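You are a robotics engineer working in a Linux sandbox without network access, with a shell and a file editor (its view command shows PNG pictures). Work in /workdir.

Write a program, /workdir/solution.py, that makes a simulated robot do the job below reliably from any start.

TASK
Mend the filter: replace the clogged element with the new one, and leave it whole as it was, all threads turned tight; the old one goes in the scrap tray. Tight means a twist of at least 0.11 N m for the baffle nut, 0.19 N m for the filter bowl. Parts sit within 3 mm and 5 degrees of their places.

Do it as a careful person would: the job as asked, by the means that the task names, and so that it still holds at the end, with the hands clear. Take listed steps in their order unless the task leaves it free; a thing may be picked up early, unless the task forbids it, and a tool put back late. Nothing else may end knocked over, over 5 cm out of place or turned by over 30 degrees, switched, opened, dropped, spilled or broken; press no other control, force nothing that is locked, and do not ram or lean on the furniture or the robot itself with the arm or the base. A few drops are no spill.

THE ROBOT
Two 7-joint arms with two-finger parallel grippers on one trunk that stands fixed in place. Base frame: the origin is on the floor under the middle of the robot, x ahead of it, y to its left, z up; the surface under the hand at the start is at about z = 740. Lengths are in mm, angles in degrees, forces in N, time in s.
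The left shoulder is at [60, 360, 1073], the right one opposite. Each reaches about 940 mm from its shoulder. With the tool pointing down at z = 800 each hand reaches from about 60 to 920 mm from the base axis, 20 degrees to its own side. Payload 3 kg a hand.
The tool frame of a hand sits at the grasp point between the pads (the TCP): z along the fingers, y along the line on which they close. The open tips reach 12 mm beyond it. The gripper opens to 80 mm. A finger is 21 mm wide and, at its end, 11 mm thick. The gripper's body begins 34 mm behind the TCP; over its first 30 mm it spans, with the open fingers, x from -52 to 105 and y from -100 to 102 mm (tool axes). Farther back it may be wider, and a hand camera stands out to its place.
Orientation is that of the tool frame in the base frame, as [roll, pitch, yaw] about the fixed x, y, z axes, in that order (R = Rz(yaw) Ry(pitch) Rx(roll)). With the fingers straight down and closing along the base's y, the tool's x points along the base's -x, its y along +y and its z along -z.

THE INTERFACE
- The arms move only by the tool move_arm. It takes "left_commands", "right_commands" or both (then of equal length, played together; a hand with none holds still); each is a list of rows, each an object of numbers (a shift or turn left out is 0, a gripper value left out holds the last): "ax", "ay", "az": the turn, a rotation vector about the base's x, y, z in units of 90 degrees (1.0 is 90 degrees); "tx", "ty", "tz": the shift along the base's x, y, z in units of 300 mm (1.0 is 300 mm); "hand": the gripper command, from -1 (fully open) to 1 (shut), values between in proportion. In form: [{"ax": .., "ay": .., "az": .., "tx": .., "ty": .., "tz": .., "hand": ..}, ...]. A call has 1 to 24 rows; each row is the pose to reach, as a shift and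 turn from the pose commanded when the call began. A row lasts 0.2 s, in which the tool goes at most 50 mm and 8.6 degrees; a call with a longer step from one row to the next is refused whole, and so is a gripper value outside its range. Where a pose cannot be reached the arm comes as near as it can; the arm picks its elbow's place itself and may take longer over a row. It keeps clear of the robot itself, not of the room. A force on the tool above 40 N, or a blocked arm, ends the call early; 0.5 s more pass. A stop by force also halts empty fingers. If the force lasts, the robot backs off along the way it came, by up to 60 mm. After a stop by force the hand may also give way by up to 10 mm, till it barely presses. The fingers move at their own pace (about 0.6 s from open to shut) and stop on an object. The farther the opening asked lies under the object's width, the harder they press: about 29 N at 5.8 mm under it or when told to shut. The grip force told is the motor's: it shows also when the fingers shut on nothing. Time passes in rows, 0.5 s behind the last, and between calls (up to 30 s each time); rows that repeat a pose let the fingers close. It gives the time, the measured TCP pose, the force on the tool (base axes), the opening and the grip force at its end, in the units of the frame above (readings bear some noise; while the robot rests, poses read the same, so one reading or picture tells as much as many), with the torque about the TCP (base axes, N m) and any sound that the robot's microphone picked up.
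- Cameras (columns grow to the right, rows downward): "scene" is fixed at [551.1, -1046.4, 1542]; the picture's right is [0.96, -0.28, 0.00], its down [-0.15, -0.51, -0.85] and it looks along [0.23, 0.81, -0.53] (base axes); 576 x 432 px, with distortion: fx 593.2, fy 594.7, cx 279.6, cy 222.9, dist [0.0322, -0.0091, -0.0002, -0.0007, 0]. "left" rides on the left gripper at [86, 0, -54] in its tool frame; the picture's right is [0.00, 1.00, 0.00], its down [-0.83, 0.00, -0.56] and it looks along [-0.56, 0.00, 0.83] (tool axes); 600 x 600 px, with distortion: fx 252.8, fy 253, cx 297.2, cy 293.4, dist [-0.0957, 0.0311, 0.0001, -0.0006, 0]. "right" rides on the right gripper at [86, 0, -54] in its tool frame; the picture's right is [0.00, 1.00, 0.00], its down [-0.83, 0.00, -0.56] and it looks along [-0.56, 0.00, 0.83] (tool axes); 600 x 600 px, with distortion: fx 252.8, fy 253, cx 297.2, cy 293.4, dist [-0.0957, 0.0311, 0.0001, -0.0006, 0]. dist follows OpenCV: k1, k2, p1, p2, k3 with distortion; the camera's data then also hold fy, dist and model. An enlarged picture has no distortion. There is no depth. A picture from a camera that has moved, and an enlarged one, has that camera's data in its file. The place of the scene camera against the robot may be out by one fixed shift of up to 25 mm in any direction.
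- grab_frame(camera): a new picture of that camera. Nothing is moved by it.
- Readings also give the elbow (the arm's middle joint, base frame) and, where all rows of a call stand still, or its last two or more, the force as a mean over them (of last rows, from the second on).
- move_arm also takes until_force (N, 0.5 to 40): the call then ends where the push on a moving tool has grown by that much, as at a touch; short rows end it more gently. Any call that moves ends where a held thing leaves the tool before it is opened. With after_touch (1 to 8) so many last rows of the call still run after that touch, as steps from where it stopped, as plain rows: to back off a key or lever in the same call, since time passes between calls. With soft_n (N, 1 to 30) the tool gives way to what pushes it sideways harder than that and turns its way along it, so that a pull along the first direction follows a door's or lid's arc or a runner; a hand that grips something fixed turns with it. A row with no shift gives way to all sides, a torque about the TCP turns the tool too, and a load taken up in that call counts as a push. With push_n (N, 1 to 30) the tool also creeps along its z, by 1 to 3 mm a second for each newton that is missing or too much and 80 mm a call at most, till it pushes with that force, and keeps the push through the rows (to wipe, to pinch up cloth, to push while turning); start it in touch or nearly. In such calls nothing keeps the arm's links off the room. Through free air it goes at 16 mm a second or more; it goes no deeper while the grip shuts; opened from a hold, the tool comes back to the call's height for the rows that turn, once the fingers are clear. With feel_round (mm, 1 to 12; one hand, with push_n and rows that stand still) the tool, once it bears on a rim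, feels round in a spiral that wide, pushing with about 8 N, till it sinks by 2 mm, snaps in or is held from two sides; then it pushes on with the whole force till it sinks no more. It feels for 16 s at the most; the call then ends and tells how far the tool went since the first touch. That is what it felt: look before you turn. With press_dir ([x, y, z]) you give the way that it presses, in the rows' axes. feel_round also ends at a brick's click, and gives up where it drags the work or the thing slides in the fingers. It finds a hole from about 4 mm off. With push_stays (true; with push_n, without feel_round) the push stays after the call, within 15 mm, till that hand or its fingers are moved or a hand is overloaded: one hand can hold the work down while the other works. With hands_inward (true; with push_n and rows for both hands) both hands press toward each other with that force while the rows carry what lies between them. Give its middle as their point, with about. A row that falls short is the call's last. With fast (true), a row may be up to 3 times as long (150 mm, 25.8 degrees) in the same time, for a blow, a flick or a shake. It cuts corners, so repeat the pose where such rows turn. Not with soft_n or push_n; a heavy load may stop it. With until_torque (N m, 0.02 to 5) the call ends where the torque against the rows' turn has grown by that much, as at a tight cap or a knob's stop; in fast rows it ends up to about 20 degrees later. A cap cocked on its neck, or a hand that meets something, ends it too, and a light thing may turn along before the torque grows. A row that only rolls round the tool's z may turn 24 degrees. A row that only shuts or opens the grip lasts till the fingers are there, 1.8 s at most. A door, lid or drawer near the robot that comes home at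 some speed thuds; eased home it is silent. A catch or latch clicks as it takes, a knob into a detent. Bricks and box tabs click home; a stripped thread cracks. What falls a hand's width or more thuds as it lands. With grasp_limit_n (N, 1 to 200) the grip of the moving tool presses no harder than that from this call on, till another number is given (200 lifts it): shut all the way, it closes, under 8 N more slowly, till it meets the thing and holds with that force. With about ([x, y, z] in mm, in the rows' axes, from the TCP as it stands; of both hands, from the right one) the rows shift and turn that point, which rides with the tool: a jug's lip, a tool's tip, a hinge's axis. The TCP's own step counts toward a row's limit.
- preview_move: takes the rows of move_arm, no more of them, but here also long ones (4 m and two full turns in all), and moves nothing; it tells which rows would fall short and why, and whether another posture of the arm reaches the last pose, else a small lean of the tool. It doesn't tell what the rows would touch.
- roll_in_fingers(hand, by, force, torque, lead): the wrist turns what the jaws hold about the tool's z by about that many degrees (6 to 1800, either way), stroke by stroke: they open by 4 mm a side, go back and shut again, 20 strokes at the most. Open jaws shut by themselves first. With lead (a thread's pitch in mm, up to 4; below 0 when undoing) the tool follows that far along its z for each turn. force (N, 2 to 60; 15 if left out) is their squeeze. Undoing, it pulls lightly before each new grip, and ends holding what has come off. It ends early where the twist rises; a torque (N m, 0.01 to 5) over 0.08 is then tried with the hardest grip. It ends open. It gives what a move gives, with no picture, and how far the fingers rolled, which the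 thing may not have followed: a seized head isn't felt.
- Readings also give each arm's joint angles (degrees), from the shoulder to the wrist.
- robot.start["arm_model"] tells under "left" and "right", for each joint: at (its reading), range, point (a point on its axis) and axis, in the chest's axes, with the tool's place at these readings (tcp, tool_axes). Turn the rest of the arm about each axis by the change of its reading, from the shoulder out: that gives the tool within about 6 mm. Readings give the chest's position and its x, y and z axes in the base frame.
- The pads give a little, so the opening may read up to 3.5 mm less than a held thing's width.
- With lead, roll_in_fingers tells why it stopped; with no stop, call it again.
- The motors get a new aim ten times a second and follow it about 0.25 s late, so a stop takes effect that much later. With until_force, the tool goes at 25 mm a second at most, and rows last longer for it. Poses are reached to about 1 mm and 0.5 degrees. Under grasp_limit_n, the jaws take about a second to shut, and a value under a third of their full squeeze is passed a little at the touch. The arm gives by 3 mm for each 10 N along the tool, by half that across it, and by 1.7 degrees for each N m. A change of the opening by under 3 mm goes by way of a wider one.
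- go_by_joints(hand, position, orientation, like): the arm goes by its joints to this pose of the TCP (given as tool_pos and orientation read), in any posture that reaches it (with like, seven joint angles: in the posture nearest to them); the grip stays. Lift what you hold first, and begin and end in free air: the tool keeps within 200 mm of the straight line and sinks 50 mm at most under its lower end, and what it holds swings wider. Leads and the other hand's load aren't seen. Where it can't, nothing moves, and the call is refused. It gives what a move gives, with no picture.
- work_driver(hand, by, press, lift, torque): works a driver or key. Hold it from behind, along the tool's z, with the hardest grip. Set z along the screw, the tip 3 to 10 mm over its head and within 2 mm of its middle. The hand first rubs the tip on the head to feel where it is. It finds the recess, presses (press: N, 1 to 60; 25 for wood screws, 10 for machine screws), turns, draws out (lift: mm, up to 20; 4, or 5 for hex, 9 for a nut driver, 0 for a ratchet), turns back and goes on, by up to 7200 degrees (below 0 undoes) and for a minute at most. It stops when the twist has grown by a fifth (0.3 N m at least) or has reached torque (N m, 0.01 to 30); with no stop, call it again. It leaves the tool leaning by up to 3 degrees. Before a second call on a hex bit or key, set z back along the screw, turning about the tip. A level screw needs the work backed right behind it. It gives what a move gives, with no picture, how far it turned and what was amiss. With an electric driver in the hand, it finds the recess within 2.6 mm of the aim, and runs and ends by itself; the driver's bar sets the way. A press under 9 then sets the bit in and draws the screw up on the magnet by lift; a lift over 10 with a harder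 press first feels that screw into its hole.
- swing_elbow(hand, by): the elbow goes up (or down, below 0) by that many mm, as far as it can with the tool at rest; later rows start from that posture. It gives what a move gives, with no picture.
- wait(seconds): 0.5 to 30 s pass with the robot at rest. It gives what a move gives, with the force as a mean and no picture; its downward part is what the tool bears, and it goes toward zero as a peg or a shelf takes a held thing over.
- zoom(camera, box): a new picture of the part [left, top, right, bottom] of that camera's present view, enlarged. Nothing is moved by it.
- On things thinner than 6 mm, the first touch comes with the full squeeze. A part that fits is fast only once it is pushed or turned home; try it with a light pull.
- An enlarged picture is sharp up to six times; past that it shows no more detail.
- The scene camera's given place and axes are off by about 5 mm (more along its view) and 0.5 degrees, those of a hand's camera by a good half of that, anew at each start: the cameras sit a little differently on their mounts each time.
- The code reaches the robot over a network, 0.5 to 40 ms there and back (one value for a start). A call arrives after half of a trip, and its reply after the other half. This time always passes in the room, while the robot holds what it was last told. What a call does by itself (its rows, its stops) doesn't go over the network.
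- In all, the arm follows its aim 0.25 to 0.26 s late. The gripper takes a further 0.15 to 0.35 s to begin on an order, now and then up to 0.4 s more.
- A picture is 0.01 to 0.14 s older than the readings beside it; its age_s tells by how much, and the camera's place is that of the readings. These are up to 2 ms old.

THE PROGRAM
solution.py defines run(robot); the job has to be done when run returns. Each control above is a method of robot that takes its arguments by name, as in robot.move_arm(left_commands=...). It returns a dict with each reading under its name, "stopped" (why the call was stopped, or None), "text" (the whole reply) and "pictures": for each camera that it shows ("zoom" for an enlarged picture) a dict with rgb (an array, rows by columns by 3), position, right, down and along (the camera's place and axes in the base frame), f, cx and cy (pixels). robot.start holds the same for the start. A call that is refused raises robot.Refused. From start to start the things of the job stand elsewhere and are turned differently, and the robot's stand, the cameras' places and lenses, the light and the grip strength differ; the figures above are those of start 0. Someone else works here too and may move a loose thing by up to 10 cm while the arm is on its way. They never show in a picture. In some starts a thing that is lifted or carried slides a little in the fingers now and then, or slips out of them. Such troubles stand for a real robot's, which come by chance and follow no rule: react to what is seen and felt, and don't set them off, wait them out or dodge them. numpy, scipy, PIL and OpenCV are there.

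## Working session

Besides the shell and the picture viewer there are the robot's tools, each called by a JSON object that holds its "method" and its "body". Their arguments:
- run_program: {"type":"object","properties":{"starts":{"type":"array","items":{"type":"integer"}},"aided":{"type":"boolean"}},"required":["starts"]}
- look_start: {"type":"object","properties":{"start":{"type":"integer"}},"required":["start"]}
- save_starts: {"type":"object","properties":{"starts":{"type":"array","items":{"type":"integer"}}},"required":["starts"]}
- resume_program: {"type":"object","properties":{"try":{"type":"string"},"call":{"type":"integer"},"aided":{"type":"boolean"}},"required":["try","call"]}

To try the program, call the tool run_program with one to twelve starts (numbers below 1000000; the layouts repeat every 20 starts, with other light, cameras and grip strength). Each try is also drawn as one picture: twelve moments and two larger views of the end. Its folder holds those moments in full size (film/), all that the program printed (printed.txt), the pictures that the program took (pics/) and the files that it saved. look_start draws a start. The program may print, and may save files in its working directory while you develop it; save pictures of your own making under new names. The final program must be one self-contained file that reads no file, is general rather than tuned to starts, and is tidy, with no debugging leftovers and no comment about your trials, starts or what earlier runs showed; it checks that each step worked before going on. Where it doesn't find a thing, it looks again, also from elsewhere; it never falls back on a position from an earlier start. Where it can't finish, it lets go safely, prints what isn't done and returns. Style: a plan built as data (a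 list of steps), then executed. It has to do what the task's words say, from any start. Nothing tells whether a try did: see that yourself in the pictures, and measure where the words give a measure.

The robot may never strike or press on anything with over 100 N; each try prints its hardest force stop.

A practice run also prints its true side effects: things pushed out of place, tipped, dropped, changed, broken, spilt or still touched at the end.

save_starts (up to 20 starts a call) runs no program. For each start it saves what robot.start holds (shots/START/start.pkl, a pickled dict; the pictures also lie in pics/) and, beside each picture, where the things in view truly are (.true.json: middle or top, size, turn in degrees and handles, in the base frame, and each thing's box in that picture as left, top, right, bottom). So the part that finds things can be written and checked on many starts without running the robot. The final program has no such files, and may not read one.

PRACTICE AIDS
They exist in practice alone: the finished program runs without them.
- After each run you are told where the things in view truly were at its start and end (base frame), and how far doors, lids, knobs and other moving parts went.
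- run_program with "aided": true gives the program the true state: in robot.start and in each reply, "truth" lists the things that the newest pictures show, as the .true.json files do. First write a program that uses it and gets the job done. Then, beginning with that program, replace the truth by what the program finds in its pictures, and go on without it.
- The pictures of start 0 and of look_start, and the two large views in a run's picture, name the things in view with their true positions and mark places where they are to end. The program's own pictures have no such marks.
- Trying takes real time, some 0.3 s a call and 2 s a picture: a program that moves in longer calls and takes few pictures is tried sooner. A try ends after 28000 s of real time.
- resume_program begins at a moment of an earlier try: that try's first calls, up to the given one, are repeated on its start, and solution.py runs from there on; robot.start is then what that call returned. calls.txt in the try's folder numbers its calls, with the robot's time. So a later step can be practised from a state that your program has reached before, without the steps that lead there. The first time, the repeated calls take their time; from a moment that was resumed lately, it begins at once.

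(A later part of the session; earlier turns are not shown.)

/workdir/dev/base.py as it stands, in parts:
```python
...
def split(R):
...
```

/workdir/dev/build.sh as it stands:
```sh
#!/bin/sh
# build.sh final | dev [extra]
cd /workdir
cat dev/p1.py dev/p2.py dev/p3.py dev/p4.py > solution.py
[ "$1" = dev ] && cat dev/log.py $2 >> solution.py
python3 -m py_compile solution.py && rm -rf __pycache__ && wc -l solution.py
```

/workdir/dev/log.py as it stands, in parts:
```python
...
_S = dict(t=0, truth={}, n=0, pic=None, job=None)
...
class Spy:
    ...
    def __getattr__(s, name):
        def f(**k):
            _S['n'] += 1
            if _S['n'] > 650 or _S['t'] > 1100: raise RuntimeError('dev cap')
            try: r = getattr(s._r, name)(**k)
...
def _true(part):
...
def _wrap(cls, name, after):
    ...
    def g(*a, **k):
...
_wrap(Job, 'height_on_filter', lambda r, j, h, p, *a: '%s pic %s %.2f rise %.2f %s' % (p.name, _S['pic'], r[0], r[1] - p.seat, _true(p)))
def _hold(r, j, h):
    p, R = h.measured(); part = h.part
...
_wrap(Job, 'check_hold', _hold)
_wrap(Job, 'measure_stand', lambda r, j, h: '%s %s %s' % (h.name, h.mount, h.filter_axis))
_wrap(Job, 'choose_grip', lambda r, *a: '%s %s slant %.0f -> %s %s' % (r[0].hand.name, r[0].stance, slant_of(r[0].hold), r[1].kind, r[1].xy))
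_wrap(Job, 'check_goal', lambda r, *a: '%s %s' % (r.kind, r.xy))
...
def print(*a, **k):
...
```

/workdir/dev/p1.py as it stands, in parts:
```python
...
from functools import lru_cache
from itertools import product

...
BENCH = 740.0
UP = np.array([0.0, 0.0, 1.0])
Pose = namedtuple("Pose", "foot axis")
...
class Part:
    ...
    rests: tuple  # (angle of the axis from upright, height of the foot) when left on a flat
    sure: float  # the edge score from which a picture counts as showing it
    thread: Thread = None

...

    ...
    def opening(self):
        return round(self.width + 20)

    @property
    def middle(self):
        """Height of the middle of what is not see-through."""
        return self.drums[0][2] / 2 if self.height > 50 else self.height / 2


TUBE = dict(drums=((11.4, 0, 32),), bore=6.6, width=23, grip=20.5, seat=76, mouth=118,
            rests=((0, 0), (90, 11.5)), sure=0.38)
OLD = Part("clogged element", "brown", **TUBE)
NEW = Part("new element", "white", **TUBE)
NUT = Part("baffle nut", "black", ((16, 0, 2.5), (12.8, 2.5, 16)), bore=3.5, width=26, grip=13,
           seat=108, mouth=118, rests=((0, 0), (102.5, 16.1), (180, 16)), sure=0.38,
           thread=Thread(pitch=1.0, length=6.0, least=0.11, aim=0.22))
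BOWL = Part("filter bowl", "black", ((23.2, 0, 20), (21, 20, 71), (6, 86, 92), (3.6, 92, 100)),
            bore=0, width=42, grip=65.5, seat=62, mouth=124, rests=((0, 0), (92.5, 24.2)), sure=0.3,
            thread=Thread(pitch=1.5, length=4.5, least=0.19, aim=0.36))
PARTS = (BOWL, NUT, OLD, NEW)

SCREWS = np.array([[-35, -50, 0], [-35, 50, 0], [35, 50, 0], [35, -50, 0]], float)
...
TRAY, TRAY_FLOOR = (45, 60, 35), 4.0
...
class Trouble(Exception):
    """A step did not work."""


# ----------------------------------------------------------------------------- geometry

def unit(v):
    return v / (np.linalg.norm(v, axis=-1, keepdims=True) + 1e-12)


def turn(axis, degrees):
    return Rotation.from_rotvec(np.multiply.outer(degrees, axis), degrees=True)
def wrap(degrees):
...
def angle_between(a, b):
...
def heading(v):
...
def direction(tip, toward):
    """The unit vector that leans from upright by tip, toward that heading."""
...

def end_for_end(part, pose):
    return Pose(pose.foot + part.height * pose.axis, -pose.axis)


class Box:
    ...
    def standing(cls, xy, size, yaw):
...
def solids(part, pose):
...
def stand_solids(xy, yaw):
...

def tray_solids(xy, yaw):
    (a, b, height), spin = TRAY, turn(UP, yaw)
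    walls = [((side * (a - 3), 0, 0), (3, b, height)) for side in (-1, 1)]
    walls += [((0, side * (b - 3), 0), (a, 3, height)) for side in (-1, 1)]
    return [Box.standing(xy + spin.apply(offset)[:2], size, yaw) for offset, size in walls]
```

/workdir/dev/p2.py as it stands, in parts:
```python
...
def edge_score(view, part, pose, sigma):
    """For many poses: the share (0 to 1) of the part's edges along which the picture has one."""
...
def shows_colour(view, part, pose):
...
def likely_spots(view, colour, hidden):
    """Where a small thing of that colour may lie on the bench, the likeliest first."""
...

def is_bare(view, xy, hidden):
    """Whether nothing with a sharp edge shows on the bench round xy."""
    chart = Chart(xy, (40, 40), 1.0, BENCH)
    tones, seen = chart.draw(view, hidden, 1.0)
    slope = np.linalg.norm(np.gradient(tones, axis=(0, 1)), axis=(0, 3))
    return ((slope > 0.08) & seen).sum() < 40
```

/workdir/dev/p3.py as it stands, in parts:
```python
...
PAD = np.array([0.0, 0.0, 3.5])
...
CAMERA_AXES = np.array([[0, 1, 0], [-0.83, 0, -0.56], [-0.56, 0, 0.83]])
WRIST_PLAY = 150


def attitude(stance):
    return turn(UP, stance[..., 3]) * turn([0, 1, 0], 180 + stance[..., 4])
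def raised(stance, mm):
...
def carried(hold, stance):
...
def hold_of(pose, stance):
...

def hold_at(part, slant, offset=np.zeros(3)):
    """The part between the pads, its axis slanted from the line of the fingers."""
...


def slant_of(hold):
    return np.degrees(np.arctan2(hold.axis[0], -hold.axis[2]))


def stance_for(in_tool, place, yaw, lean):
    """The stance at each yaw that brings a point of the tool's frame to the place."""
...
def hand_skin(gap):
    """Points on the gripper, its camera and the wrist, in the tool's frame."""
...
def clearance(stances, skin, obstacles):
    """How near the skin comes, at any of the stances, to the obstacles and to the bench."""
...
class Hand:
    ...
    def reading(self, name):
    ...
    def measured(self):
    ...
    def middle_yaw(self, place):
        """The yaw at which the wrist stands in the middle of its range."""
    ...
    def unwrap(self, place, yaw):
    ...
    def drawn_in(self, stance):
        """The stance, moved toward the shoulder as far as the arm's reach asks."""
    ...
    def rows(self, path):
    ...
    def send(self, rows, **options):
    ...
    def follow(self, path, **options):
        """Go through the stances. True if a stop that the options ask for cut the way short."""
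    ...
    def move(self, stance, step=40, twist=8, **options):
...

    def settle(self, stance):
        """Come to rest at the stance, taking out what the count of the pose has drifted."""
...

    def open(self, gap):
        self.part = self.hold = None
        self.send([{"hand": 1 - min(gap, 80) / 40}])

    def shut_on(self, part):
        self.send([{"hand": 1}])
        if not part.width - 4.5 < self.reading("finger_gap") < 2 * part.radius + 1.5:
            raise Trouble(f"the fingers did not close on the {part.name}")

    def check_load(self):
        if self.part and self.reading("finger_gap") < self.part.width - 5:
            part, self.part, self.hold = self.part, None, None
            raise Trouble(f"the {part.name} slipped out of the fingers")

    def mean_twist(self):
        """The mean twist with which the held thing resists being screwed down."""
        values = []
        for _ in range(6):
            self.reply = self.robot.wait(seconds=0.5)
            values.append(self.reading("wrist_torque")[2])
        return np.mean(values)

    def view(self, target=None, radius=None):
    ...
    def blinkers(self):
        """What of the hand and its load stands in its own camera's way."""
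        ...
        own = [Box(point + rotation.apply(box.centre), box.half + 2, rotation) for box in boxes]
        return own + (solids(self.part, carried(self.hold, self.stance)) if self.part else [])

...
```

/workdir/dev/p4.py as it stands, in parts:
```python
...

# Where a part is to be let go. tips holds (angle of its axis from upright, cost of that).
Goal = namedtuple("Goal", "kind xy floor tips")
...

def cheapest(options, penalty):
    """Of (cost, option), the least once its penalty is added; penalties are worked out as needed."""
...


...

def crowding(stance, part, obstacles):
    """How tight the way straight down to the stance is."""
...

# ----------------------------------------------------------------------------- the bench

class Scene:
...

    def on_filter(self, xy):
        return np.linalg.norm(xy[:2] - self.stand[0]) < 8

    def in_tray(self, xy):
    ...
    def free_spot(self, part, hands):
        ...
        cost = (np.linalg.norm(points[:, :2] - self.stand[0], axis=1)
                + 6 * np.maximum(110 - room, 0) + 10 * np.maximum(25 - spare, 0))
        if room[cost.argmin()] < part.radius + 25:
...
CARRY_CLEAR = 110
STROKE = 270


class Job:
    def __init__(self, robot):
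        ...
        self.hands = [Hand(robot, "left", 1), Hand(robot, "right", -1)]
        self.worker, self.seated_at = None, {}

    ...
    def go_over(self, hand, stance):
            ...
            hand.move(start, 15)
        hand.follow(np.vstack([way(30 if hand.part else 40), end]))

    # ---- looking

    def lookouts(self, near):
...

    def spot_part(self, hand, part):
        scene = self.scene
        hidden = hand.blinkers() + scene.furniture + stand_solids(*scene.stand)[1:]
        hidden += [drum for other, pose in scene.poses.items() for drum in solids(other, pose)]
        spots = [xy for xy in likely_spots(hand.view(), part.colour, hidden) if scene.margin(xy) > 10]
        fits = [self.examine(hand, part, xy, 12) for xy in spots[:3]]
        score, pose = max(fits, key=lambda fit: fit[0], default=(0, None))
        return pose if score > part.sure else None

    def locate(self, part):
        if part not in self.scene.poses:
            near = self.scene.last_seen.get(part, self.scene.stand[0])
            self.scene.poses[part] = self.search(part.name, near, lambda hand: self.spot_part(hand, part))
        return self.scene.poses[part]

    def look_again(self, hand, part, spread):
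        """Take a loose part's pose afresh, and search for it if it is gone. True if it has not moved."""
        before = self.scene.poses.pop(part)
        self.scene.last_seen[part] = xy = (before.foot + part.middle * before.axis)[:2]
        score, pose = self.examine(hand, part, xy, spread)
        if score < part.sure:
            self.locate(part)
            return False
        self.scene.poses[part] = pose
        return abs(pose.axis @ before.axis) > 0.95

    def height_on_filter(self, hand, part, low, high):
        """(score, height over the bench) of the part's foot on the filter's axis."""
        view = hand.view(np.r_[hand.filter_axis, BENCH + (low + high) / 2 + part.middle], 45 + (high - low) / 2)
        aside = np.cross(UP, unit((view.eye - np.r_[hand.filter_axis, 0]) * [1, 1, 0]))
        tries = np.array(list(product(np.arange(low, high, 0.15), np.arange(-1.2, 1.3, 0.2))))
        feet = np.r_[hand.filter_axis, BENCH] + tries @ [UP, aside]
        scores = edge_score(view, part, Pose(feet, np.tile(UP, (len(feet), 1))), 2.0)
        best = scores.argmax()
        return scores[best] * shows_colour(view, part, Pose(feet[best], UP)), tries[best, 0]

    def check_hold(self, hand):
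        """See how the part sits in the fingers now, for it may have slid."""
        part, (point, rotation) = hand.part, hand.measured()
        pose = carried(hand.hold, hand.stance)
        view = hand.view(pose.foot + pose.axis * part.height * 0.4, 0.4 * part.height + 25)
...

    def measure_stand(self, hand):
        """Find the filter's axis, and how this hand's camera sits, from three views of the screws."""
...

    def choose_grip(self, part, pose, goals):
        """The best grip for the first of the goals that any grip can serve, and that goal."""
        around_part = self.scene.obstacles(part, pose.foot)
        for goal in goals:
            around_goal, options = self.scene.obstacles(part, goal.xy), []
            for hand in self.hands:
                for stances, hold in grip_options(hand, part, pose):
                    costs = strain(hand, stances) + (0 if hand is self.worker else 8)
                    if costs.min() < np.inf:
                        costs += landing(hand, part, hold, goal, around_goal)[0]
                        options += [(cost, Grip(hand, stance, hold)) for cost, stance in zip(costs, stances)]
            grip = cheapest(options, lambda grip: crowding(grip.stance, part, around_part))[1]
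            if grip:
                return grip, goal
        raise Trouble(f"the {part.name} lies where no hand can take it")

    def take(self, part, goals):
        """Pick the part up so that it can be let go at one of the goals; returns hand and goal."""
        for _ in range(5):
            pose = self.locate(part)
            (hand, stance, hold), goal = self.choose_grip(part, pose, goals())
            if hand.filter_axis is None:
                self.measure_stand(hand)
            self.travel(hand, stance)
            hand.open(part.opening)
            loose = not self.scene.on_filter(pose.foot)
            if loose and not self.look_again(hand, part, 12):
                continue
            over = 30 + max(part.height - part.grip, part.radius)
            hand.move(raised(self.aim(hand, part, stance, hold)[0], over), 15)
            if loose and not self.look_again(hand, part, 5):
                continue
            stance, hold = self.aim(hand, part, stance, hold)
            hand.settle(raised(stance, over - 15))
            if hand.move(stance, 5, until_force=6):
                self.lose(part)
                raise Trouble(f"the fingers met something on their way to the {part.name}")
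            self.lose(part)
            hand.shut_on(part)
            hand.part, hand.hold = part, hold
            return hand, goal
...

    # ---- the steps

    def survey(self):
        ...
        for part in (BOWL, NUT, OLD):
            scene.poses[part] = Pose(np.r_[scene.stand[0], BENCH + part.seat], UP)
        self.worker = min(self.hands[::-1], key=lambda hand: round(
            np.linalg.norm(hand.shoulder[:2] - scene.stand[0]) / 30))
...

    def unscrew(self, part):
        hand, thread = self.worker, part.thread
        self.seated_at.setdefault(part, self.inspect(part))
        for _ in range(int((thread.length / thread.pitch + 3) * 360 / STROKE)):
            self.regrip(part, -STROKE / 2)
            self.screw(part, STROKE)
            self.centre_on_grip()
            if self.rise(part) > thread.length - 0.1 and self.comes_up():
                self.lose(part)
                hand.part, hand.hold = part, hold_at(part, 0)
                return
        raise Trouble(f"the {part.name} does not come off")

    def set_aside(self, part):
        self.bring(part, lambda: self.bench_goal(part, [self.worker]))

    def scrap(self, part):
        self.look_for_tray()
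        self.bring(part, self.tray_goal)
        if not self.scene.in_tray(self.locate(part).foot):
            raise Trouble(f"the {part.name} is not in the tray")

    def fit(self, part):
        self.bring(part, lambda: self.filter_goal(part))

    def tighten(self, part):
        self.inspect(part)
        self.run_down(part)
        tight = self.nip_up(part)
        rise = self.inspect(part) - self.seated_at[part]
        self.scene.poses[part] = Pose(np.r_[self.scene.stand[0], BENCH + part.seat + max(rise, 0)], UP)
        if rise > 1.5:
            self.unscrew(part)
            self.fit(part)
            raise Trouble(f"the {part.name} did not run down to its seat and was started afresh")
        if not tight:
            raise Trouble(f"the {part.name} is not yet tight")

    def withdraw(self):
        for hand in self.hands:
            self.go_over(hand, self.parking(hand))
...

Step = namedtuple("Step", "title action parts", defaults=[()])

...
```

```bash
cd /workdir; cp -r dev dev_old_1; python3 - <<'EOF'
import re
def sub(path, old, new, n=1):
    s = open(path).read()
    assert s.count(old) >= 1, (path, old[:60])
    open(path, 'w').write(s.replace(old, new, n))
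def between(path, a, b, new):
    s = open(path).read(); i = s.index(a); j = s.index(b, i)
    open(path, 'w').write(s[:i] + new + s[j:])

# ---- p1
sub('dev/p1.py', '''    sure: float  # the edge''', '''    steady: float  # the angle from upright from which it is sure to right itself
    sure: float  # the edge''')
sub('dev/p1.py', 'rests=((0, 0), (90, 11.5)), sure=0.38)', 'rests=((0, 0), (90, 11.5)), steady=16, sure=0.38)')
sub('dev/p1.py', '(180, 16)), sure=0.38,', '(180, 16)), steady=40, sure=0.38,')
sub('dev/p1.py', '''rests=((0, 0), (92.5, 24.2)), sure=0.3,
            thread=''', '''rests=((0, 0), (92.5, 24.2)), steady=8,
            sure=0.3, thread=''')
sub('dev/p1.py', 'PARTS = (BOWL, NUT, OLD, NEW)\n', '')
sub('dev/p1.py', '''        return round(self.width + 20)
''', '''        return round(self.width + 20)

    @property
    def thinnest(self):
        """The least that the opening reads while the part is between the pads."""
        return min(self.width, self.height) - 4.5
''')
sub('dev/p1.py', '''    """A step did not work."""
''', '''    """A step did not work."""


class Slip(Exception):
    """A carried part has left the fingers, above xy."""

    def __init__(self, part, xy):
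        super().__init__(f"the {part.name} slipped out of the fingers")
        self.part, self.xy = part, xy
''')
sub('dev/p1.py', '''def end_for_end(''', '''def is_lying(pose):
    return abs(pose.axis[2]) < 0.9


def middle_of(part, pose):
    return pose.foot + part.middle * pose.axis


def end_for_end(''')
sub('dev/p1.py', ']) \n', '])\n') if ']) \n' in open('dev/p1.py').read() else None
sub('dev/p1.py', '\n\n\n\ndef tray_solids', '\n\n\ndef tray_solids')
sub('dev/p2.py', '\n\n\n\ndef is_bare', '\n\n\ndef is_bare')

# ---- p3
between('dev/p3.py', 'def hold_at(', 'def slant_of', '')
between('dev/p3.py', '    def open(self, gap):', '    def mean_twist', '''    def open(self, gap):
        self.part = self.hold = None
        self.send([{"hand": 1 - min(gap, 80) / 40}])

    def let_go(self):
        self.open(self.reading("finger_gap") + RELEASE)

    def shut_on(self, part):
        self.send([{"hand": 1}])
        if self.reading("finger_gap") < part.thinnest:
            raise Trouble(f"the fingers did not close on the {part.name}")

    def check_load(self):
        if self.part and self.reading("finger_gap") < self.part.thinnest:
            part, self.part, self.hold = self.part, None, None
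            raise Slip(part, self.load_pose(hold).foot[:2])

    def load_pose(self):
        point, rotation = self.measured()
        return Pose(point + rotation.apply(self.hold.foot), rotation.apply(self.hold.axis))

'''.replace('''            part, self.part, self.hold = self.part, None, None
            raise Slip(part, self.load_pose(hold).foot[:2])
''', '''            slip = Slip(self.part, self.load_pose().foot[:2])
            self.part = self.hold = None
            raise slip
'''))
sub('dev/p3.py', 'WRIST_PLAY = 150\n', 'WRIST_PLAY = 150\nMOST_LEAN = 50\nRELEASE = 12\n')
sub('dev/p3.py', 'solids(self.part, carried(self.hold, self.stance)) if', 'solids(self.part, self.load_pose()) if')
sub('dev/p3.py', '''    def settle(self, stance):''', '''    def roll(self, stance, **options):
        """Turn to the stance about the upright tool's own axis, which allows longer rows."""
        return self.move(stance, 0.9, 21, **options)

    def settle(self, stance):''')

# ---- p4
between('dev/p4.py', '# Where a part is to be let go.', 'def cheapest', '''# Where a part is to be let go, and at which angles of its axis from upright.
Goal = namedtuple("Goal", "kind xy floor tips")
# skew is the angle by which the pads are turned from lying flat on the part.
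Grip = namedtuple("Grip", "hand stance hold skew")
YAWS = np.arange(0, 360, 10)
LEANS = np.arange(-48, 49, 8)


''')
between('dev/p4.py', 'def crowding(', '# ----------------------------------------------------------------------------- the bench', '''def crowding(stance, gap, obstacles):
    """How tight the way straight down to the stance is."""
    near, low = clearance(raised(stance, np.array([0, 20, 50, 100])), hand_skin(gap), obstacles)
    return max(0, 22 - near) ** 2 / 20 if near > 3 and low > 2 else np.inf


def lowest(part, tip):
    """Height of the part's lowest point over its foot when it is tipped by so much."""
    sin, _, cos = direction(tip, 0)
    return min(min(low * cos, high * cos) - radius * abs(sin) for radius, low, high in part.drums)


def grips_on(part, pose, yaws, lean, skew):
    """(stances, hold) with the pads on the part but the finger tips clear of what it lies on."""
    place = pose.foot + (part.height / 2 if skew else part.grip) * pose.axis
    stances = stance_for(PAD, place, yaws, lean)
    tips = stances[:, 2] - [10, 0, 12] @ np.abs(direction(lean, 0))
    floor = pose.foot[2] + lowest(part, angle_between(pose.axis, UP))
    stances = raised(stances, np.maximum(0, floor + 3 - tips))
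    return stances, hold_of(pose, stances[0] - [0, 0, 0, skew, 0])


def grip_options(hand, part, pose, goal):
    """(stances, hold, skew) for each way to take the part; only a mere shift allows any skew."""
    poses, fans, skews = [pose], [YAWS], [0]
    if is_lying(pose):
        fans = heading(pose.axis) + np.array([[0], [180]])
        if part in (OLD, NEW):
            poses.append(end_for_end(part, pose))
        if goal.kind == "shift":
            skews = [0, -15, 15, -30, 30] + [-90, 90] * (part.height < part.opening)
    for pose, yaws, lean, skew in product(poses, fans, LEANS, skews):
        yield *grips_on(part, pose, hand.unwrap(pose.foot, yaws + skew), lean, skew), skew


def landing(hand, part, hold, goal, obstacles, slack=0):
    """(cost, stance) for the best way to let the part go at the goal."""
    options, most_lean = [], 20 if part.thread and goal.kind == "filter" else MOST_LEAN
    for tip in {side * tip for tip in goal.tips for side in (-1, 1)}:
        lean = wrap(tip + slant_of(hold))
        if abs(lean) < most_lean:
            height = goal.floor - lowest(part, tip) + part.grip * direction(tip, 0)[2]
            place = np.r_[goal.xy, height]
            stances = stance_for(hold.foot + part.grip * hold.axis, place, hand.unwrap(place, YAWS), lean)
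            cost = (abs(tip) - min(goal.tips)) / (30 if goal.kind == "tray" else 2)
            options += zip(cost + strain(hand, stances, slack), stances)
    return cheapest(options, lambda stance: crowding(stance, part.width + RELEASE, obstacles))


''')
sub('dev/p4.py', '10 * np.maximum(25 - spare, 0)', '10 * np.maximum(40 - spare, 0)')
sub('dev/p4.py', '''    def on_filter(self, xy):
        return np.linalg.norm(xy[:2] - self.stand[0]) < 8
''', '''    def on_filter(self, xy, within=8):
        return np.linalg.norm(xy[:2] - self.stand[0]) < within

    def stack(self, part, height):
        """Note that the part is on the filter, with its foot so high over the bench."""
        self.poses[part] = Pose(np.r_[self.stand[0], BENCH + height], UP)

    def lose(self, part):
        if part in self.poses:
            self.last_seen[part] = middle_of(part, self.poses.pop(part))[:2]
''')
sub('dev/p4.py', 'self.worker, self.seated_at = None, {}', 'self.worker, self.seated_at, self.tried = None, {}, []')
sub('dev/p4.py', '''        hand.follow(np.vstack([way(30 if hand.part else 40), end]))''', '''        if np.abs(end - start).max() > 1:
            hand.follow(way(30 if hand.part else 40))''')
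between('dev/p4.py', '    def spot_part(', '    def measure_stand', '''    def spot_part(self, hand, part):
        scene = self.scene
        hidden = hand.blinkers() + scene.furniture + stand_solids(*scene.stand)[1:]
        hidden += [drum for other, pose in scene.poses.items() for drum in solids(other, pose)]
        spots = [xy for xy in likely_spots(hand.view(), part.colour, hidden) if scene.margin(xy) > 10]
        fits = [self.examine(hand, part, xy, 12) for xy in spots[:3]]
        if hand.filter_axis is not None and scene.on_filter(scene.last_seen.get(part, np.zeros(2)), 25):
            score, height = self.height_on_filter(hand, part, part.seat - 4, part.mouth + 4)
            fits.append((score, Pose(np.r_[scene.stand[0], BENCH + height], UP)))
        score, pose = max(fits, key=lambda fit: fit[0], default=(0, None))
        return pose if score > part.sure else None

    def locate(self, part):
        if part not in self.scene.poses:
            near = self.scene.last_seen.get(part, self.scene.stand[0])
            self.scene.poses[part] = self.search(part.name, near, lambda hand: self.spot_part(hand, part))
        return self.scene.poses[part]

    def look_again(self, hand, part, spread):
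        """Take a loose part's pose afresh, and search for it if it is gone. True if it has not moved."""
        before = self.scene.poses[part]
        self.scene.lose(part)
        score, pose = self.examine(hand, part, self.scene.last_seen[part], spread)
        if score < part.sure:
            self.rise_clear(hand)
            self.locate(part)
            return False
        self.scene.poses[part] = pose
        alike = pose.axis @ before.axis
        return (alike if part.thread else abs(alike)) > 0.95

    def height_on_filter(self, hand, part, low, high):
        """(score, height over the bench) of the part's foot on the filter's axis."""
        middle = np.r_[hand.filter_axis, BENCH + (low + high) / 2 + part.middle]
        view = hand.view(middle, 45 + (high - low) / 2)
        aside = np.cross(UP, unit((view.eye - middle) * [1, 1, 0]))
        tries = np.array(list(product(np.arange(low, high, 0.2), np.arange(-1.2, 1.3, 0.3))))
        feet = np.r_[hand.filter_axis, BENCH] + tries @ [UP, aside]
        scores = edge_score(view, part, Pose(feet, np.tile(UP, (len(feet), 1))), 2.0)
        best = scores.argmax()
        return scores[best] * shows_colour(view, part, Pose(feet[best], UP)), tries[best, 0]

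''')
sub('dev/p4.py', '''    # ---- looking
''', '''    def rise_clear(self, hand):
        """Straight up, to over all that can stand on the bench or on the filter."""
        if hand.stance[2] < BENCH + 190:
            hand.move(raised(hand.stance, BENCH + 195 - hand.stance[2]), 20)

    # ---- looking
''')
between('dev/p4.py', '    def choose_grip(', '    # ---- the steps', '''    def choose_grip(self, part, pose, goals):
        """The best grip for the first of the goals that any grip can serve, and that goal."""
        def penalty(grip):
            repeats = sum(grip.hand is old.hand and np.abs(grip.stance - old.stance).max() < 12
                          for old in self.tried)
            return 15 * repeats + crowding(grip.stance, part.opening, around_part)

        around_part = self.scene.obstacles(part, pose.foot)
        for goal in goals:
            around_goal, options = self.scene.obstacles(part, goal.xy), []
            for hand in self.hands:
                for stances, hold, skew in grip_options(hand, part, pose, goal):
                    costs = strain(hand, stances) + min(abs(skew), 20) + 8 * (hand is not self.worker)
                    if costs.min() < np.inf:
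                        costs += landing(hand, part, hold, goal, around_goal)[0]
                        options += [(cost, Grip(hand, stance, hold, skew))
                                    for cost, stance in zip(costs, stances)]
            grip = cheapest(options, penalty)[1]
            if grip:
                return grip, goal
        raise Trouble(f"the {part.name} lies where no hand can take it")

    def aim(self, part, grip):
        """The chosen grip, brought to where the part is now known to be."""
        pose, (yaw, lean) = self.scene.poses[part], grip.stance[3:]
        if self.scene.on_filter(pose.foot):
            pose = Pose(np.r_[grip.hand.filter_axis, pose.foot[2]], UP)
        if pose.axis @ carried(grip.hold, grip.stance - [0, 0, 0, grip.skew, 0]).axis < 0:
            pose = end_for_end(part, pose)
        if is_lying(pose):
            yaw += wrap(2 * (heading(pose.axis) + grip.skew - yaw)) / 2
        stances, hold = grips_on(part, pose, [yaw], lean, grip.skew)
        return grip._replace(stance=stances[0], hold=hold)

    def take(self, part, grip):
        """Close the hand on the part; False if on the way it is seen to have been moved."""
        hand, loose = grip.hand, not self.scene.on_filter(self.scene.poses[part].foot)
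        over = 15 + max(part.height - part.grip, part.radius)
        self.tried.append(grip)
        if hand.filter_axis is None:
            self.measure_stand(hand)
        self.travel(hand, grip.stance)
        hand.open(part.opening)
        if loose and not self.look_again(hand, part, 12):
            return False
        hand.move(raised(self.aim(part, grip).stance, over + 15), 15)
        if loose and not self.look_again(hand, part, 5):
            return False
        grip = self.aim(part, grip)
        hand.settle(raised(grip.stance, over))
        self.scene.lose(part)
        if hand.move(grip.stance, 5, until_force=6):
            raise Trouble(f"the fingers met something on their way to the {part.name}")
        hand.shut_on(part)
        if not grip.skew and hand.reading("finger_gap") > 2 * part.radius + 1.5:
            raise Trouble(f"the {part.name} sits askew in the fingers")
        hand.part, hand.hold = part, grip.hold
        self.tried.pop()
        return True

    def land(self, hand, goal):
        obstacles = self.scene.obstacles(hand.part, goal.xy)
        stance = landing(hand, hand.part, hand.hold, goal, obstacles, slack=5)[1]
        if stance is None:
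            raise Trouble(f"the {hand.part.name} cannot be put down as it is held")
        return stance

    def check_goal(self, hand, goal):
        """The goal, or another in its stead if the tray has been moved or the spot is taken."""
        if goal.kind == "tray":
            self.look_for_tray()
            return self.tray_goal()
        if not is_bare(hand.view(), goal.xy, hand.blinkers()):
            self.scene.furniture.append(Box.standing(goal.xy, (30, 30, 40), 0))
            return goal._replace(xy=self.scene.free_spot(hand.part, [hand]))
        return goal

    def put_down(self, hand, goal):
        """Set the held part on the bench or in the tray, by touch, and see how it has come to rest."""
        part, stance = hand.part, self.land(hand, goal)
        for _ in range(3):
            self.travel(hand, stance)
            checked = self.check_goal(hand, goal)
            if np.linalg.norm(checked.xy - goal.xy) < 8:
                break
            goal, stance = checked, self.land(hand, checked)
        self.travel(hand, stance)
        hand.move(raised(stance, 50 if goal.kind == "tray" else 25), 15)
        if not hand.move(raised(stance, 10), 5, until_force=4):
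            hand.move(raised(stance, -12), 2, until_force=4)
        self.scene.poses[part] = carried(hand.hold, stance)
        hand.let_go()
        self.travel(hand, hand.drawn_in(raised(hand.stance * [1, 1, 1, 1, 0], 80)))
        self.look_again(hand, part, 12)

    def is_down(self, hand, goal):
        """Whether the held part is at the goal's height; the camera tells if it has only slid."""
        if hand.load_pose().foot[2] < goal.floor + 2:
            return True
        part = hand.part
        score, height = self.height_on_filter(hand, part, part.seat - 4, part.mouth + 4)
        return score > part.sure and BENCH + height < goal.floor + 2.5

    def put_on_filter(self, hand, goal):
        """Lower the held part over the stem until it rests, feeling for the way if it catches."""
        part = hand.part
        resting = stance_for(hand.hold.foot, np.r_[hand.filter_axis, goal.floor], *self.land(hand, goal)[3:])
        above = raised(resting, BENCH + part.mouth + 12 - goal.floor)
        self.travel(hand, above)
        hand.settle(above)
        hand.move(raised(resting, -5), 2.5, until_force=5)
        for feels_left in (2, 1, 0):
            if self.is_down(hand, goal):
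                break
            if not feels_left:
                hand.move(above, 5)
                raise Trouble(f"the {part.name} does not go onto the filter")
            hand.follow(np.array([hand.stance] * 3), push_n=8, feel_round=4, press_dir=[0, 0, -1])
        self.scene.stack(part, goal.floor - BENCH)
        hand.let_go()
        hand.move(raised(hand.stance, 25 + part.height - part.grip), 12)
        height = self.inspect(part)
        if abs(BENCH + height - goal.floor) > 3:
            self.scene.stack(part, height)

    def bench_goal(self, part, hands, kind="bench", tips=()):
        tips = tips or range(0, part.steady + 1, 8)
        return Goal(kind, self.scene.free_spot(part, hands), BENCH, tips)

    def tray_goal(self):
        return Goal("tray", self.scene.tray[0], BENCH + TRAY_FLOOR, (0, 90))

    def filter_goal(self, part):
        rise = part.thread.length if part.thread else 0
        return Goal("filter", self.scene.stand[0], BENCH + part.seat + rise, (0,))

    def stopovers(self, part, pose):
        """Goals on the bench at which the part gets stood up, changes hands or at least lies free."""
        tip = angle_between(pose.axis, UP)
        half_way = (104, 116) if part is NUT and tip > 150 else ()
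        for kind, tips in (("stopover", half_way), ("shift", (tip,))):
            for hands in (self.hands, self.hands[:1], self.hands[1:]):
                yield self.bench_goal(part, hands, kind, tips)

    def empty_hands(self):
        for hand in self.hands:
            if hand.part:
                tips = [*range(0, hand.part.steady + 1, 8), *(tip for tip, _ in hand.part.rests)]
                self.put_down(hand, self.bench_goal(hand.part, [hand], tips=tips))

    def has_arrived(self, part, pose, goal):
        scene, middle = self.scene, middle_of(part, pose)
        if goal.kind == "tray":
            return scene.in_tray(middle)
        if goal.kind == "filter":
            return scene.on_filter(middle) and pose.foot[2] < goal.floor + 3
        return pose.axis[2] > 0.9 and not scene.on_filter(middle, 70) and not scene.in_tray(middle)

    def bring(self, part, make_goal):
        """Take the part to its goal, by way of the bench if it must be stood up or change hands."""
        for _ in range(8):
            self.empty_hands()
            pose, goal = self.locate(part), make_goal()
            if self.has_arrived(part, pose, goal):
                return
            if part.thread and self.scene.on_filter(pose.foot):
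                self.unscrew(part)
                continue
            grip, goal = self.choose_grip(part, pose, chain([goal], self.stopovers(part, pose)))
            if self.take(part, grip):
                (self.put_on_filter if goal.kind == "filter" else self.put_down)(grip.hand, goal)
        raise Trouble(f"the {part.name} could not be brought to its place")

    # ---- screwing

    def rise(self, part):
        """How far the part is reckoned to stand over its seat."""
        return self.scene.poses[part].foot[2] - BENCH - part.seat

    def on_axis(self, part, rise, yaw):
        """The worker's stance on a part that stands so far over its seat."""
        hand = self.worker
        height = BENCH + part.seat + rise + part.grip + PAD[2]
        return np.array([*hand.filter_axis, height, hand.middle_yaw(hand.filter_axis) + yaw, 0])

    def inspect(self, part):
        """From just over the part on the filter: the height of its foot over the bench."""
        hand, stance = self.worker, raised(self.on_axis(part, 0, 0), 25 + part.height - part.grip)
        hand.open(part.opening)
        if np.linalg.norm(hand.point[:2] - stance[:2]) > 10 or abs(hand.stance[4]) > 2:
            self.travel(hand, stance)
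        hand.move(raised(hand.stance, stance[2] - hand.stance[2]), 12)
        hand.settle(stance)
        score, height = self.height_on_filter(hand, part, part.seat - 4, part.seat + 14)
        if score < part.sure:
            self.scene.lose(part)
            raise Trouble(f"the {part.name} is not seen on the filter")
        return height

    def regrip(self, part, yaw):
        hand, stance = self.worker, self.on_axis(part, self.rise(part), yaw)
        hand.open(part.width + RELEASE)
        hand.roll(np.r_[hand.stance[:3], stance[3:]])
        if np.linalg.norm(hand.point - stance[:3]) > 1 and hand.move(stance, 5, until_force=8):
            raise Trouble(f"the fingers met something on their way to the {part.name}")
        hand.shut_on(part)
        self.centre_on_grip()

    def centre_on_grip(self):
        """The fingers draw the hand to the true axis along their closing line: note where that is."""
        hand = self.worker
        point, rotation = hand.measured()
        closing = rotation.apply([0, 1, 0])[:2]
        hand.filter_axis = hand.filter_axis + 0.7 * closing * ((point[:2] - hand.filter_axis) @ closing)

    def screw(self, part, degrees, **options):
        """Turn the gripped part, following its thread; above 0 undoes. True if stopped early."""
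        hand, start, lead = self.worker, self.worker.stance, part.thread.pitch / 360
        end = np.array([*hand.filter_axis, start[2] + lead * degrees, start[3] + degrees, 0])
        stopped = hand.roll(end, **options)
        rise = self.rise(part) + lead * (hand.stance[3] - start[3])
        self.scene.stack(part, part.seat + np.clip(rise, 0, part.thread.length))
        return stopped

    def run_down(self, part):
        """Screw the part down in long strokes, to just short of its seat."""
        for _ in range(12):
            to_go = self.rise(part) / part.thread.pitch * 360 - 40
            if to_go < 5:
                return
            self.regrip(part, STROKE / 2)
            if self.screw(part, -min(STROKE, to_go), until_torque=part.thread.aim):
                return

    def nip_up(self, part):
        """Turn the part on by a few degrees at a time. True once it bears the twist aimed at."""
        hand, aim = self.worker, part.thread.aim
        for _ in range(2):
            self.regrip(part, STROKE / 2)
            twist = 0
            for _ in range(STROKE // 8):
                self.screw(part, -4 if twist > 0.1 else -8)
                twist = hand.reading("wrist_torque")[2]
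                if twist > 0.8 * aim and hand.mean_twist() > aim:
                    return True
        return False

    def comes_up(self):
        """Whether the gripped part yields to a light pull."""
        hand, start = self.worker, self.worker.stance
        if hand.move(raised(start, 4), 1, until_force=5):
            hand.move(start, 2)
            return False
        return True

''')
sub('dev/p4.py', '''            scene.poses[part] = Pose(np.r_[scene.stand[0], BENCH + part.seat], UP)
''', '''            scene.stack(part, part.seat)
''')
between('dev/p4.py', '    def unscrew(self, part):', 'Step = namedtuple', '''    def unscrew(self, part):
        hand, thread = self.worker, part.thread
        if not self.scene.on_filter(self.locate(part).foot):
            return
        self.seated_at.setdefault(part, self.inspect(part))
        for _ in range(int((thread.length / thread.pitch + 3) * 360 / STROKE)):
            self.regrip(part, -STROKE / 2)
            self.screw(part, STROKE)
            self.centre_on_grip()
            if self.rise(part) > thread.length - 0.1 and self.comes_up():
                self.scene.lose(part)
                hand.part, hand.hold = part, Pose(PAD + part.grip * UP, -UP)
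                return
        raise Trouble(f"the {part.name} does not come off")

    def set_aside(self, part):
        self.bring(part, lambda: self.bench_goal(part, [self.worker]))

    def scrap(self, part):
        self.look_for_tray()
        self.bring(part, self.tray_goal)

    def fit(self, part):
        self.bring(part, lambda: self.filter_goal(part))

    def tighten(self, part):
        self.fit(part)
        if not self.scene.on_filter(self.worker.point, 3):
            self.inspect(part)
        self.run_down(part)
        tight = self.nip_up(part)
        counted, seen = self.rise(part), self.inspect(part) - self.seated_at[part]
        if seen > (1.5 if counted > part.thread.pitch or not tight else 3.5):
            self.scene.stack(part, part.seat + min(seen, part.thread.length))
            self.unscrew(part)
            raise Trouble(f"the {part.name} did not run down to its seat and was taken off again")
        if not tight:
            raise Trouble(f"the {part.name} is not yet tight")
        self.scene.stack(part, part.seat)

    def withdraw(self):
        for hand in self.hands:
            self.rise_clear(hand)
            self.go_over(hand, self.parking(hand))

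    # ---- trouble

    def back_off(self):
        """Open and lift each hand that carries nothing, or a thing that the stem keeps safe."""
        for hand in self.hands:
            if hand.part:
                foot = hand.load_pose().foot
                if not self.scene.on_filter(foot) or foot[2] > BENCH + hand.part.mouth - 2:
                    continue
                self.scene.last_seen[hand.part] = foot[:2]
            if hand.reading("finger_gap") < 60:
                hand.open(max(hand.reading("finger_gap") + RELEASE, 40))
            self.rise_clear(hand)

    def attempt(self, title, action, *parts):
        try:
            action(self, *parts)
            return True
        except (Trouble, Slip, self.robot.Refused) as trouble:
            print(f"{title}: {trouble}")
            if isinstance(trouble, Slip):
                self.scene.last_seen[trouble.part] = trouble.xy
            with suppress(Trouble, self.robot.Refused):
                self.back_off()
            return False

    def carry_out(self, step):
        return any(self.attempt(step.title, step.action, *step.parts) for _ in range(TRIES))

    def give_up(self):
        self.attempt("put down what is held", Job.empty_hands)
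        self.attempt("draw the hands clear", Job.withdraw)


''')
sub('dev/p4.py', 'STROKE = 270\n', 'STROKE = 270\nTRIES = 7\n')
sub('dev/p1.py', 'from itertools import product', 'from itertools import chain, product')

# ---- log
between('dev/log.py', 'def _hold(', "_wrap(Job, 'measure_stand'", '''_wrap(Job, 'is_down', lambda r, j, h, g: '%s foot %.1f true %s' % (r, h.load_pose().foot[2] - g.floor, _true(h.part)))
_wrap(Job, 'tighten', lambda r, j, p: 'done')
_wrap(Job, 'nip_up', lambda r, j, p: '%s rise %.2f yaw %.0f' % (r, j.rise(p), j.worker.stance[3] - j.worker.middle_yaw(j.worker.filter_axis)))
''')
sub('dev/log.py', "'%s %s slant %.0f -> %s %s' % (r[0].hand.name, r[0].stance, slant_of(r[0].hold),", "'%s %s slant %.0f skew %d -> %s %s' % (r[0].hand.name, r[0].stance, slant_of(r[0].hold), r[0].skew,")
sub('dev/log.py', "_S['n'] > 650 or _S['t'] > 1100", "_S['n'] > 800 or _S['t'] > 1200")
EOF
dev/build.sh dev && python3 - <<'EOF'
import ast,builtins
src=open('/workdir/solution.py').read(); t=ast.parse(src)
names={n.id for n in ast.walk(t) if isinstance(n,ast.Name) and isinstance(n.ctx,ast.Load)}
defs={n.id for n in ast.walk(t) if isinstance(n,ast.Name) and isinstance(n.ctx,ast.Store)}|{n.name for n in ast.walk(t) if isinstance(n,(ast.FunctionDef,ast.ClassDef,ast.ExceptHandler))}|{a.arg for a in ast.walk(t) if isinstance(a,ast.arg)}|{(a.asname or a.name) for n in ast.walk(t) if isinstance(n,(ast.Import,ast.ImportFrom)) for a in n.names}
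print('undefined',names-defs-set(dir(builtins))); print('unused',[d for d in defs-names if d and d not in {n.attr for n in ast.walk(t) if isinstance(n,ast.Attribute)}])
EOF
```

```text
1506 solution.py
undefined set()
unused ['_', '__getattr__']
```

```bash
cd /workdir; python3 - <<'EOF'
def between(path, a, b, new):
    s = open(path).read(); i = s.index(a); j = s.index(b, i)
    open(path, 'w').write(s[:i] + new + s[j:])
between('dev/p4.py', '    def inspect(self, part):', '    def regrip', '''    def inspect(self, part):
        """From just over the part on the filter: the height of its foot over the bench."""
        hand = self.worker
        hand.open(part.opening)
        for yaw in (0, -70, 70):
            stance = raised(self.on_axis(part, 0, yaw), 25 + part.height - part.grip)
            if np.linalg.norm(hand.point[:2] - stance[:2]) > 10 or abs(hand.stance[4]) > 2:
                self.travel(hand, stance)
            hand.move(raised(hand.stance, stance[2] - hand.stance[2]), 12)
            hand.settle(stance)
            score, height = self.height_on_filter(hand, part, part.seat - 4, part.seat + 14)
            if score > part.sure:
                return height
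        self.scene.lose(part)
        raise Trouble(f"the {part.name} is not seen on the filter")

''')
EOF
cat > dev/edit.py <<'EOF'
def sub(path, old, new, n=1):
    s = open(path).read()
    assert s.count(old) >= 1, (path, old[:60])
    open(path, 'w').write(s.replace(old, new, n))
def between(path, a, b, new):
    s = open(path).read(); i = s.index(a); j = s.index(b, i)
    open(path, 'w').write(s[:i] + new + s[j:])
EOF
cat > dev/lint.py <<'EOF'
import ast,builtins
src=open('/workdir/solution.py').read(); t=ast.parse(src)
W=list(ast.walk(t))
names={n.id for n in W if isinstance(n,ast.Name) and isinstance(n.ctx,ast.Load)}
defs={n.id for n in W if isinstance(n,ast.Name) and isinstance(n.ctx,ast.Store)}|{n.name for n in W if isinstance(n,(ast.FunctionDef,ast.ClassDef,ast.ExceptHandler))}|{a.arg for a in W if isinstance(a,ast.arg)}|{(a.asname or a.name) for n in W if isinstance(n,(ast.Import,ast.ImportFrom)) for a in n.names}
attrs={n.attr for n in W if isinstance(n,ast.Attribute)}
print('undefined',names-defs-set(dir(builtins))); print('unused',[d for d in defs-names if d and d not in attrs])
stored={n.attr for n in W if isinstance(n,ast.Attribute) and isinstance(n.ctx,ast.Store)}
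print('odd attrs',{n.attr for n in W if isinstance(n,ast.Attribute) and isinstance(n.value,ast.Name) and n.value.id in('self','hand','scene','part','grip','goal','view')}-defs-stored)
EOF
dev/build.sh dev; python3 dev/lint.py
python3 - <<'EOF'
exec(open('/workdir/dev/plan.py').read().split("def show")[0])
import time
def show(j,p,g):
    pose=j.scene.poses[p]
    try: grip,g=j.choose_grip(p,pose,chain([g],j.stopovers(p,pose)))
    except Trouble as e: return str(e)
    ld=landing(grip.hand,p,grip.hold,g,j.scene.obstacles(p,g.xy)); j.aim(p,grip) if not j.scene.on_filter(pose.foot) else 0
    return '%s %s skew %d->%s %s tip %.0f'%(grip.hand.name[0],grip.stance[3:],grip.skew,g.kind,ld[1][3:],angle_between(carried(grip.hold,ld[1]).axis,UP))
j,c=world(0); s=j.scene
for p in (BOWL,NUT,OLD): s.poses.pop(p)
s.poses.pop(NEW)
for p,rest in ((NEW,1),(NUT,1),(NUT,2),(BOWL,1)):
    for xy in ((700,-250),(850,-230),(765,-160)):
        for h in (0,60,90):
            t=time.time(); tip,z=p.rests[rest]; ax=direction(tip,h)
            s.poses[p]=Pose(np.r_[np.array(xy)-p.height/2*ax[:2],BENCH+z],ax)
            print(p.name,tip,xy,h,show(j,p,j.filter_goal(p)),round(time.time()-t,1)); s.poses.pop(p)
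            if tip==180: break
EOF
```

```text
1508 solution.py
undefined set()
unused ['_', '__getattr__']
odd attrs {'_replace'}
new element 90 (700, -250) 0 r [180.  48.] skew 0->filter [ 60. -42.] tip 0 0.1
new element 90 (700, -250) 60 r [60.  0.] skew 0->shift [70.  0.] tip 90 12.7
new element 90 (700, -250) 90 r [-90.  48.] skew 0->filter [ 60. -42.] tip 0 0.1
new element 90 (850, -230) 0 r [ 0. -8.] skew 0->shift [80. -8.] tip 90 7.1
new element 90 (850, -230) 60 r [ 60. -16.] skew 0->shift [ 80. -16.] tip 90 7.2
new element 90 (850, -230) 90 r [75. -8.] skew -15->shift [80. -8.] tip 90 5.8
new element 90 (765, -160) 0 the new element lies where no hand can take it 37.9
new element 90 (765, -160) 60 the new element lies where no hand can take it 36.1
new element 90 (765, -160) 90 the new element lies where no hand can take it 38.0
baffle nut 102.5 (700, -250) 0 r [180. -16.] skew 0->stopover [130.  46.] tip 40 0.6
baffle nut 102.5 (700, -250) 60 r [60. 32.] skew 0->stopover [ 90. -30.] tip 40 0.7
baffle nut 102.5 (700, -250) 90 r [-90. -16.] skew 0->stopover [130.  46.] tip 40 0.8
baffle nut 102.5 (850, -230) 0 r [ 0. -8.] skew 0->shift [80. -8.] tip 102 3.2
baffle nut 102.5 (850, -230) 60 r [ 60. -16.] skew 0->shift [ 80. -16.] tip 102 3.2
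baffle nut 102.5 (850, -230) 90 r [75. -8.] skew -15->shift [80. -8.] tip 102 2.8
baffle nut 102.5 (765, -160) 0 the baffle nut lies where no hand can take it 14.8
baffle nut 102.5 (765, -160) 60 the baffle nut lies where no hand can take it 14.5
baffle nut 102.5 (765, -160) 90 the baffle nut lies where no hand can take it 19.4
baffle nut 180 (700, -250) 0 r [ 50. -24.] skew 0->stopover [120.  40.] tip 116 1.2
baffle nut 180 (850, -230) 0 r [ 70. -24.] skew 0->stopover [120.  40.] tip 116 0.9
baffle nut 180 (765, -160) 0 the baffle nut lies where no hand can take it 15.2
filter bowl 92.5 (700, -250) 0 r [-0. -8.] skew 0->shift [80. -8.] tip 92 4.1
filter bowl 92.5 (700, -250) 60 r [60.  0.] skew 0->shift [80. -0.] tip 92 3.8
filter bowl 92.5 (700, -250) 90 r [90.  0.] skew 0->shift [80. -0.] tip 92 5.0
filter bowl 92.5 (850, -230) 0 r [-0. -8.] skew 0->shift [80. -8.] tip 92 2.9
filter bowl 92.5 (850, -230) 60 r [ 60. -16.] skew 0->shift [ 80. -16.] tip 92 2.2
filter bowl 92.5 (850, -230) 90 r [75. -8.] skew -15->shift [80. -8.] tip 92 1.8
filter bowl 92.5 (765, -160) 0 the filter bowl lies where no hand can take it 13.1
filter bowl 92.5 (765, -160) 60 r [ 75. -16.] skew 15->shift [ 80. -16.] tip 92 3.1
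filter bowl 92.5 (765, -160) 90 r [ 75. -16.] skew -15->shift [ 80. -16.] tip 92 4.5
```

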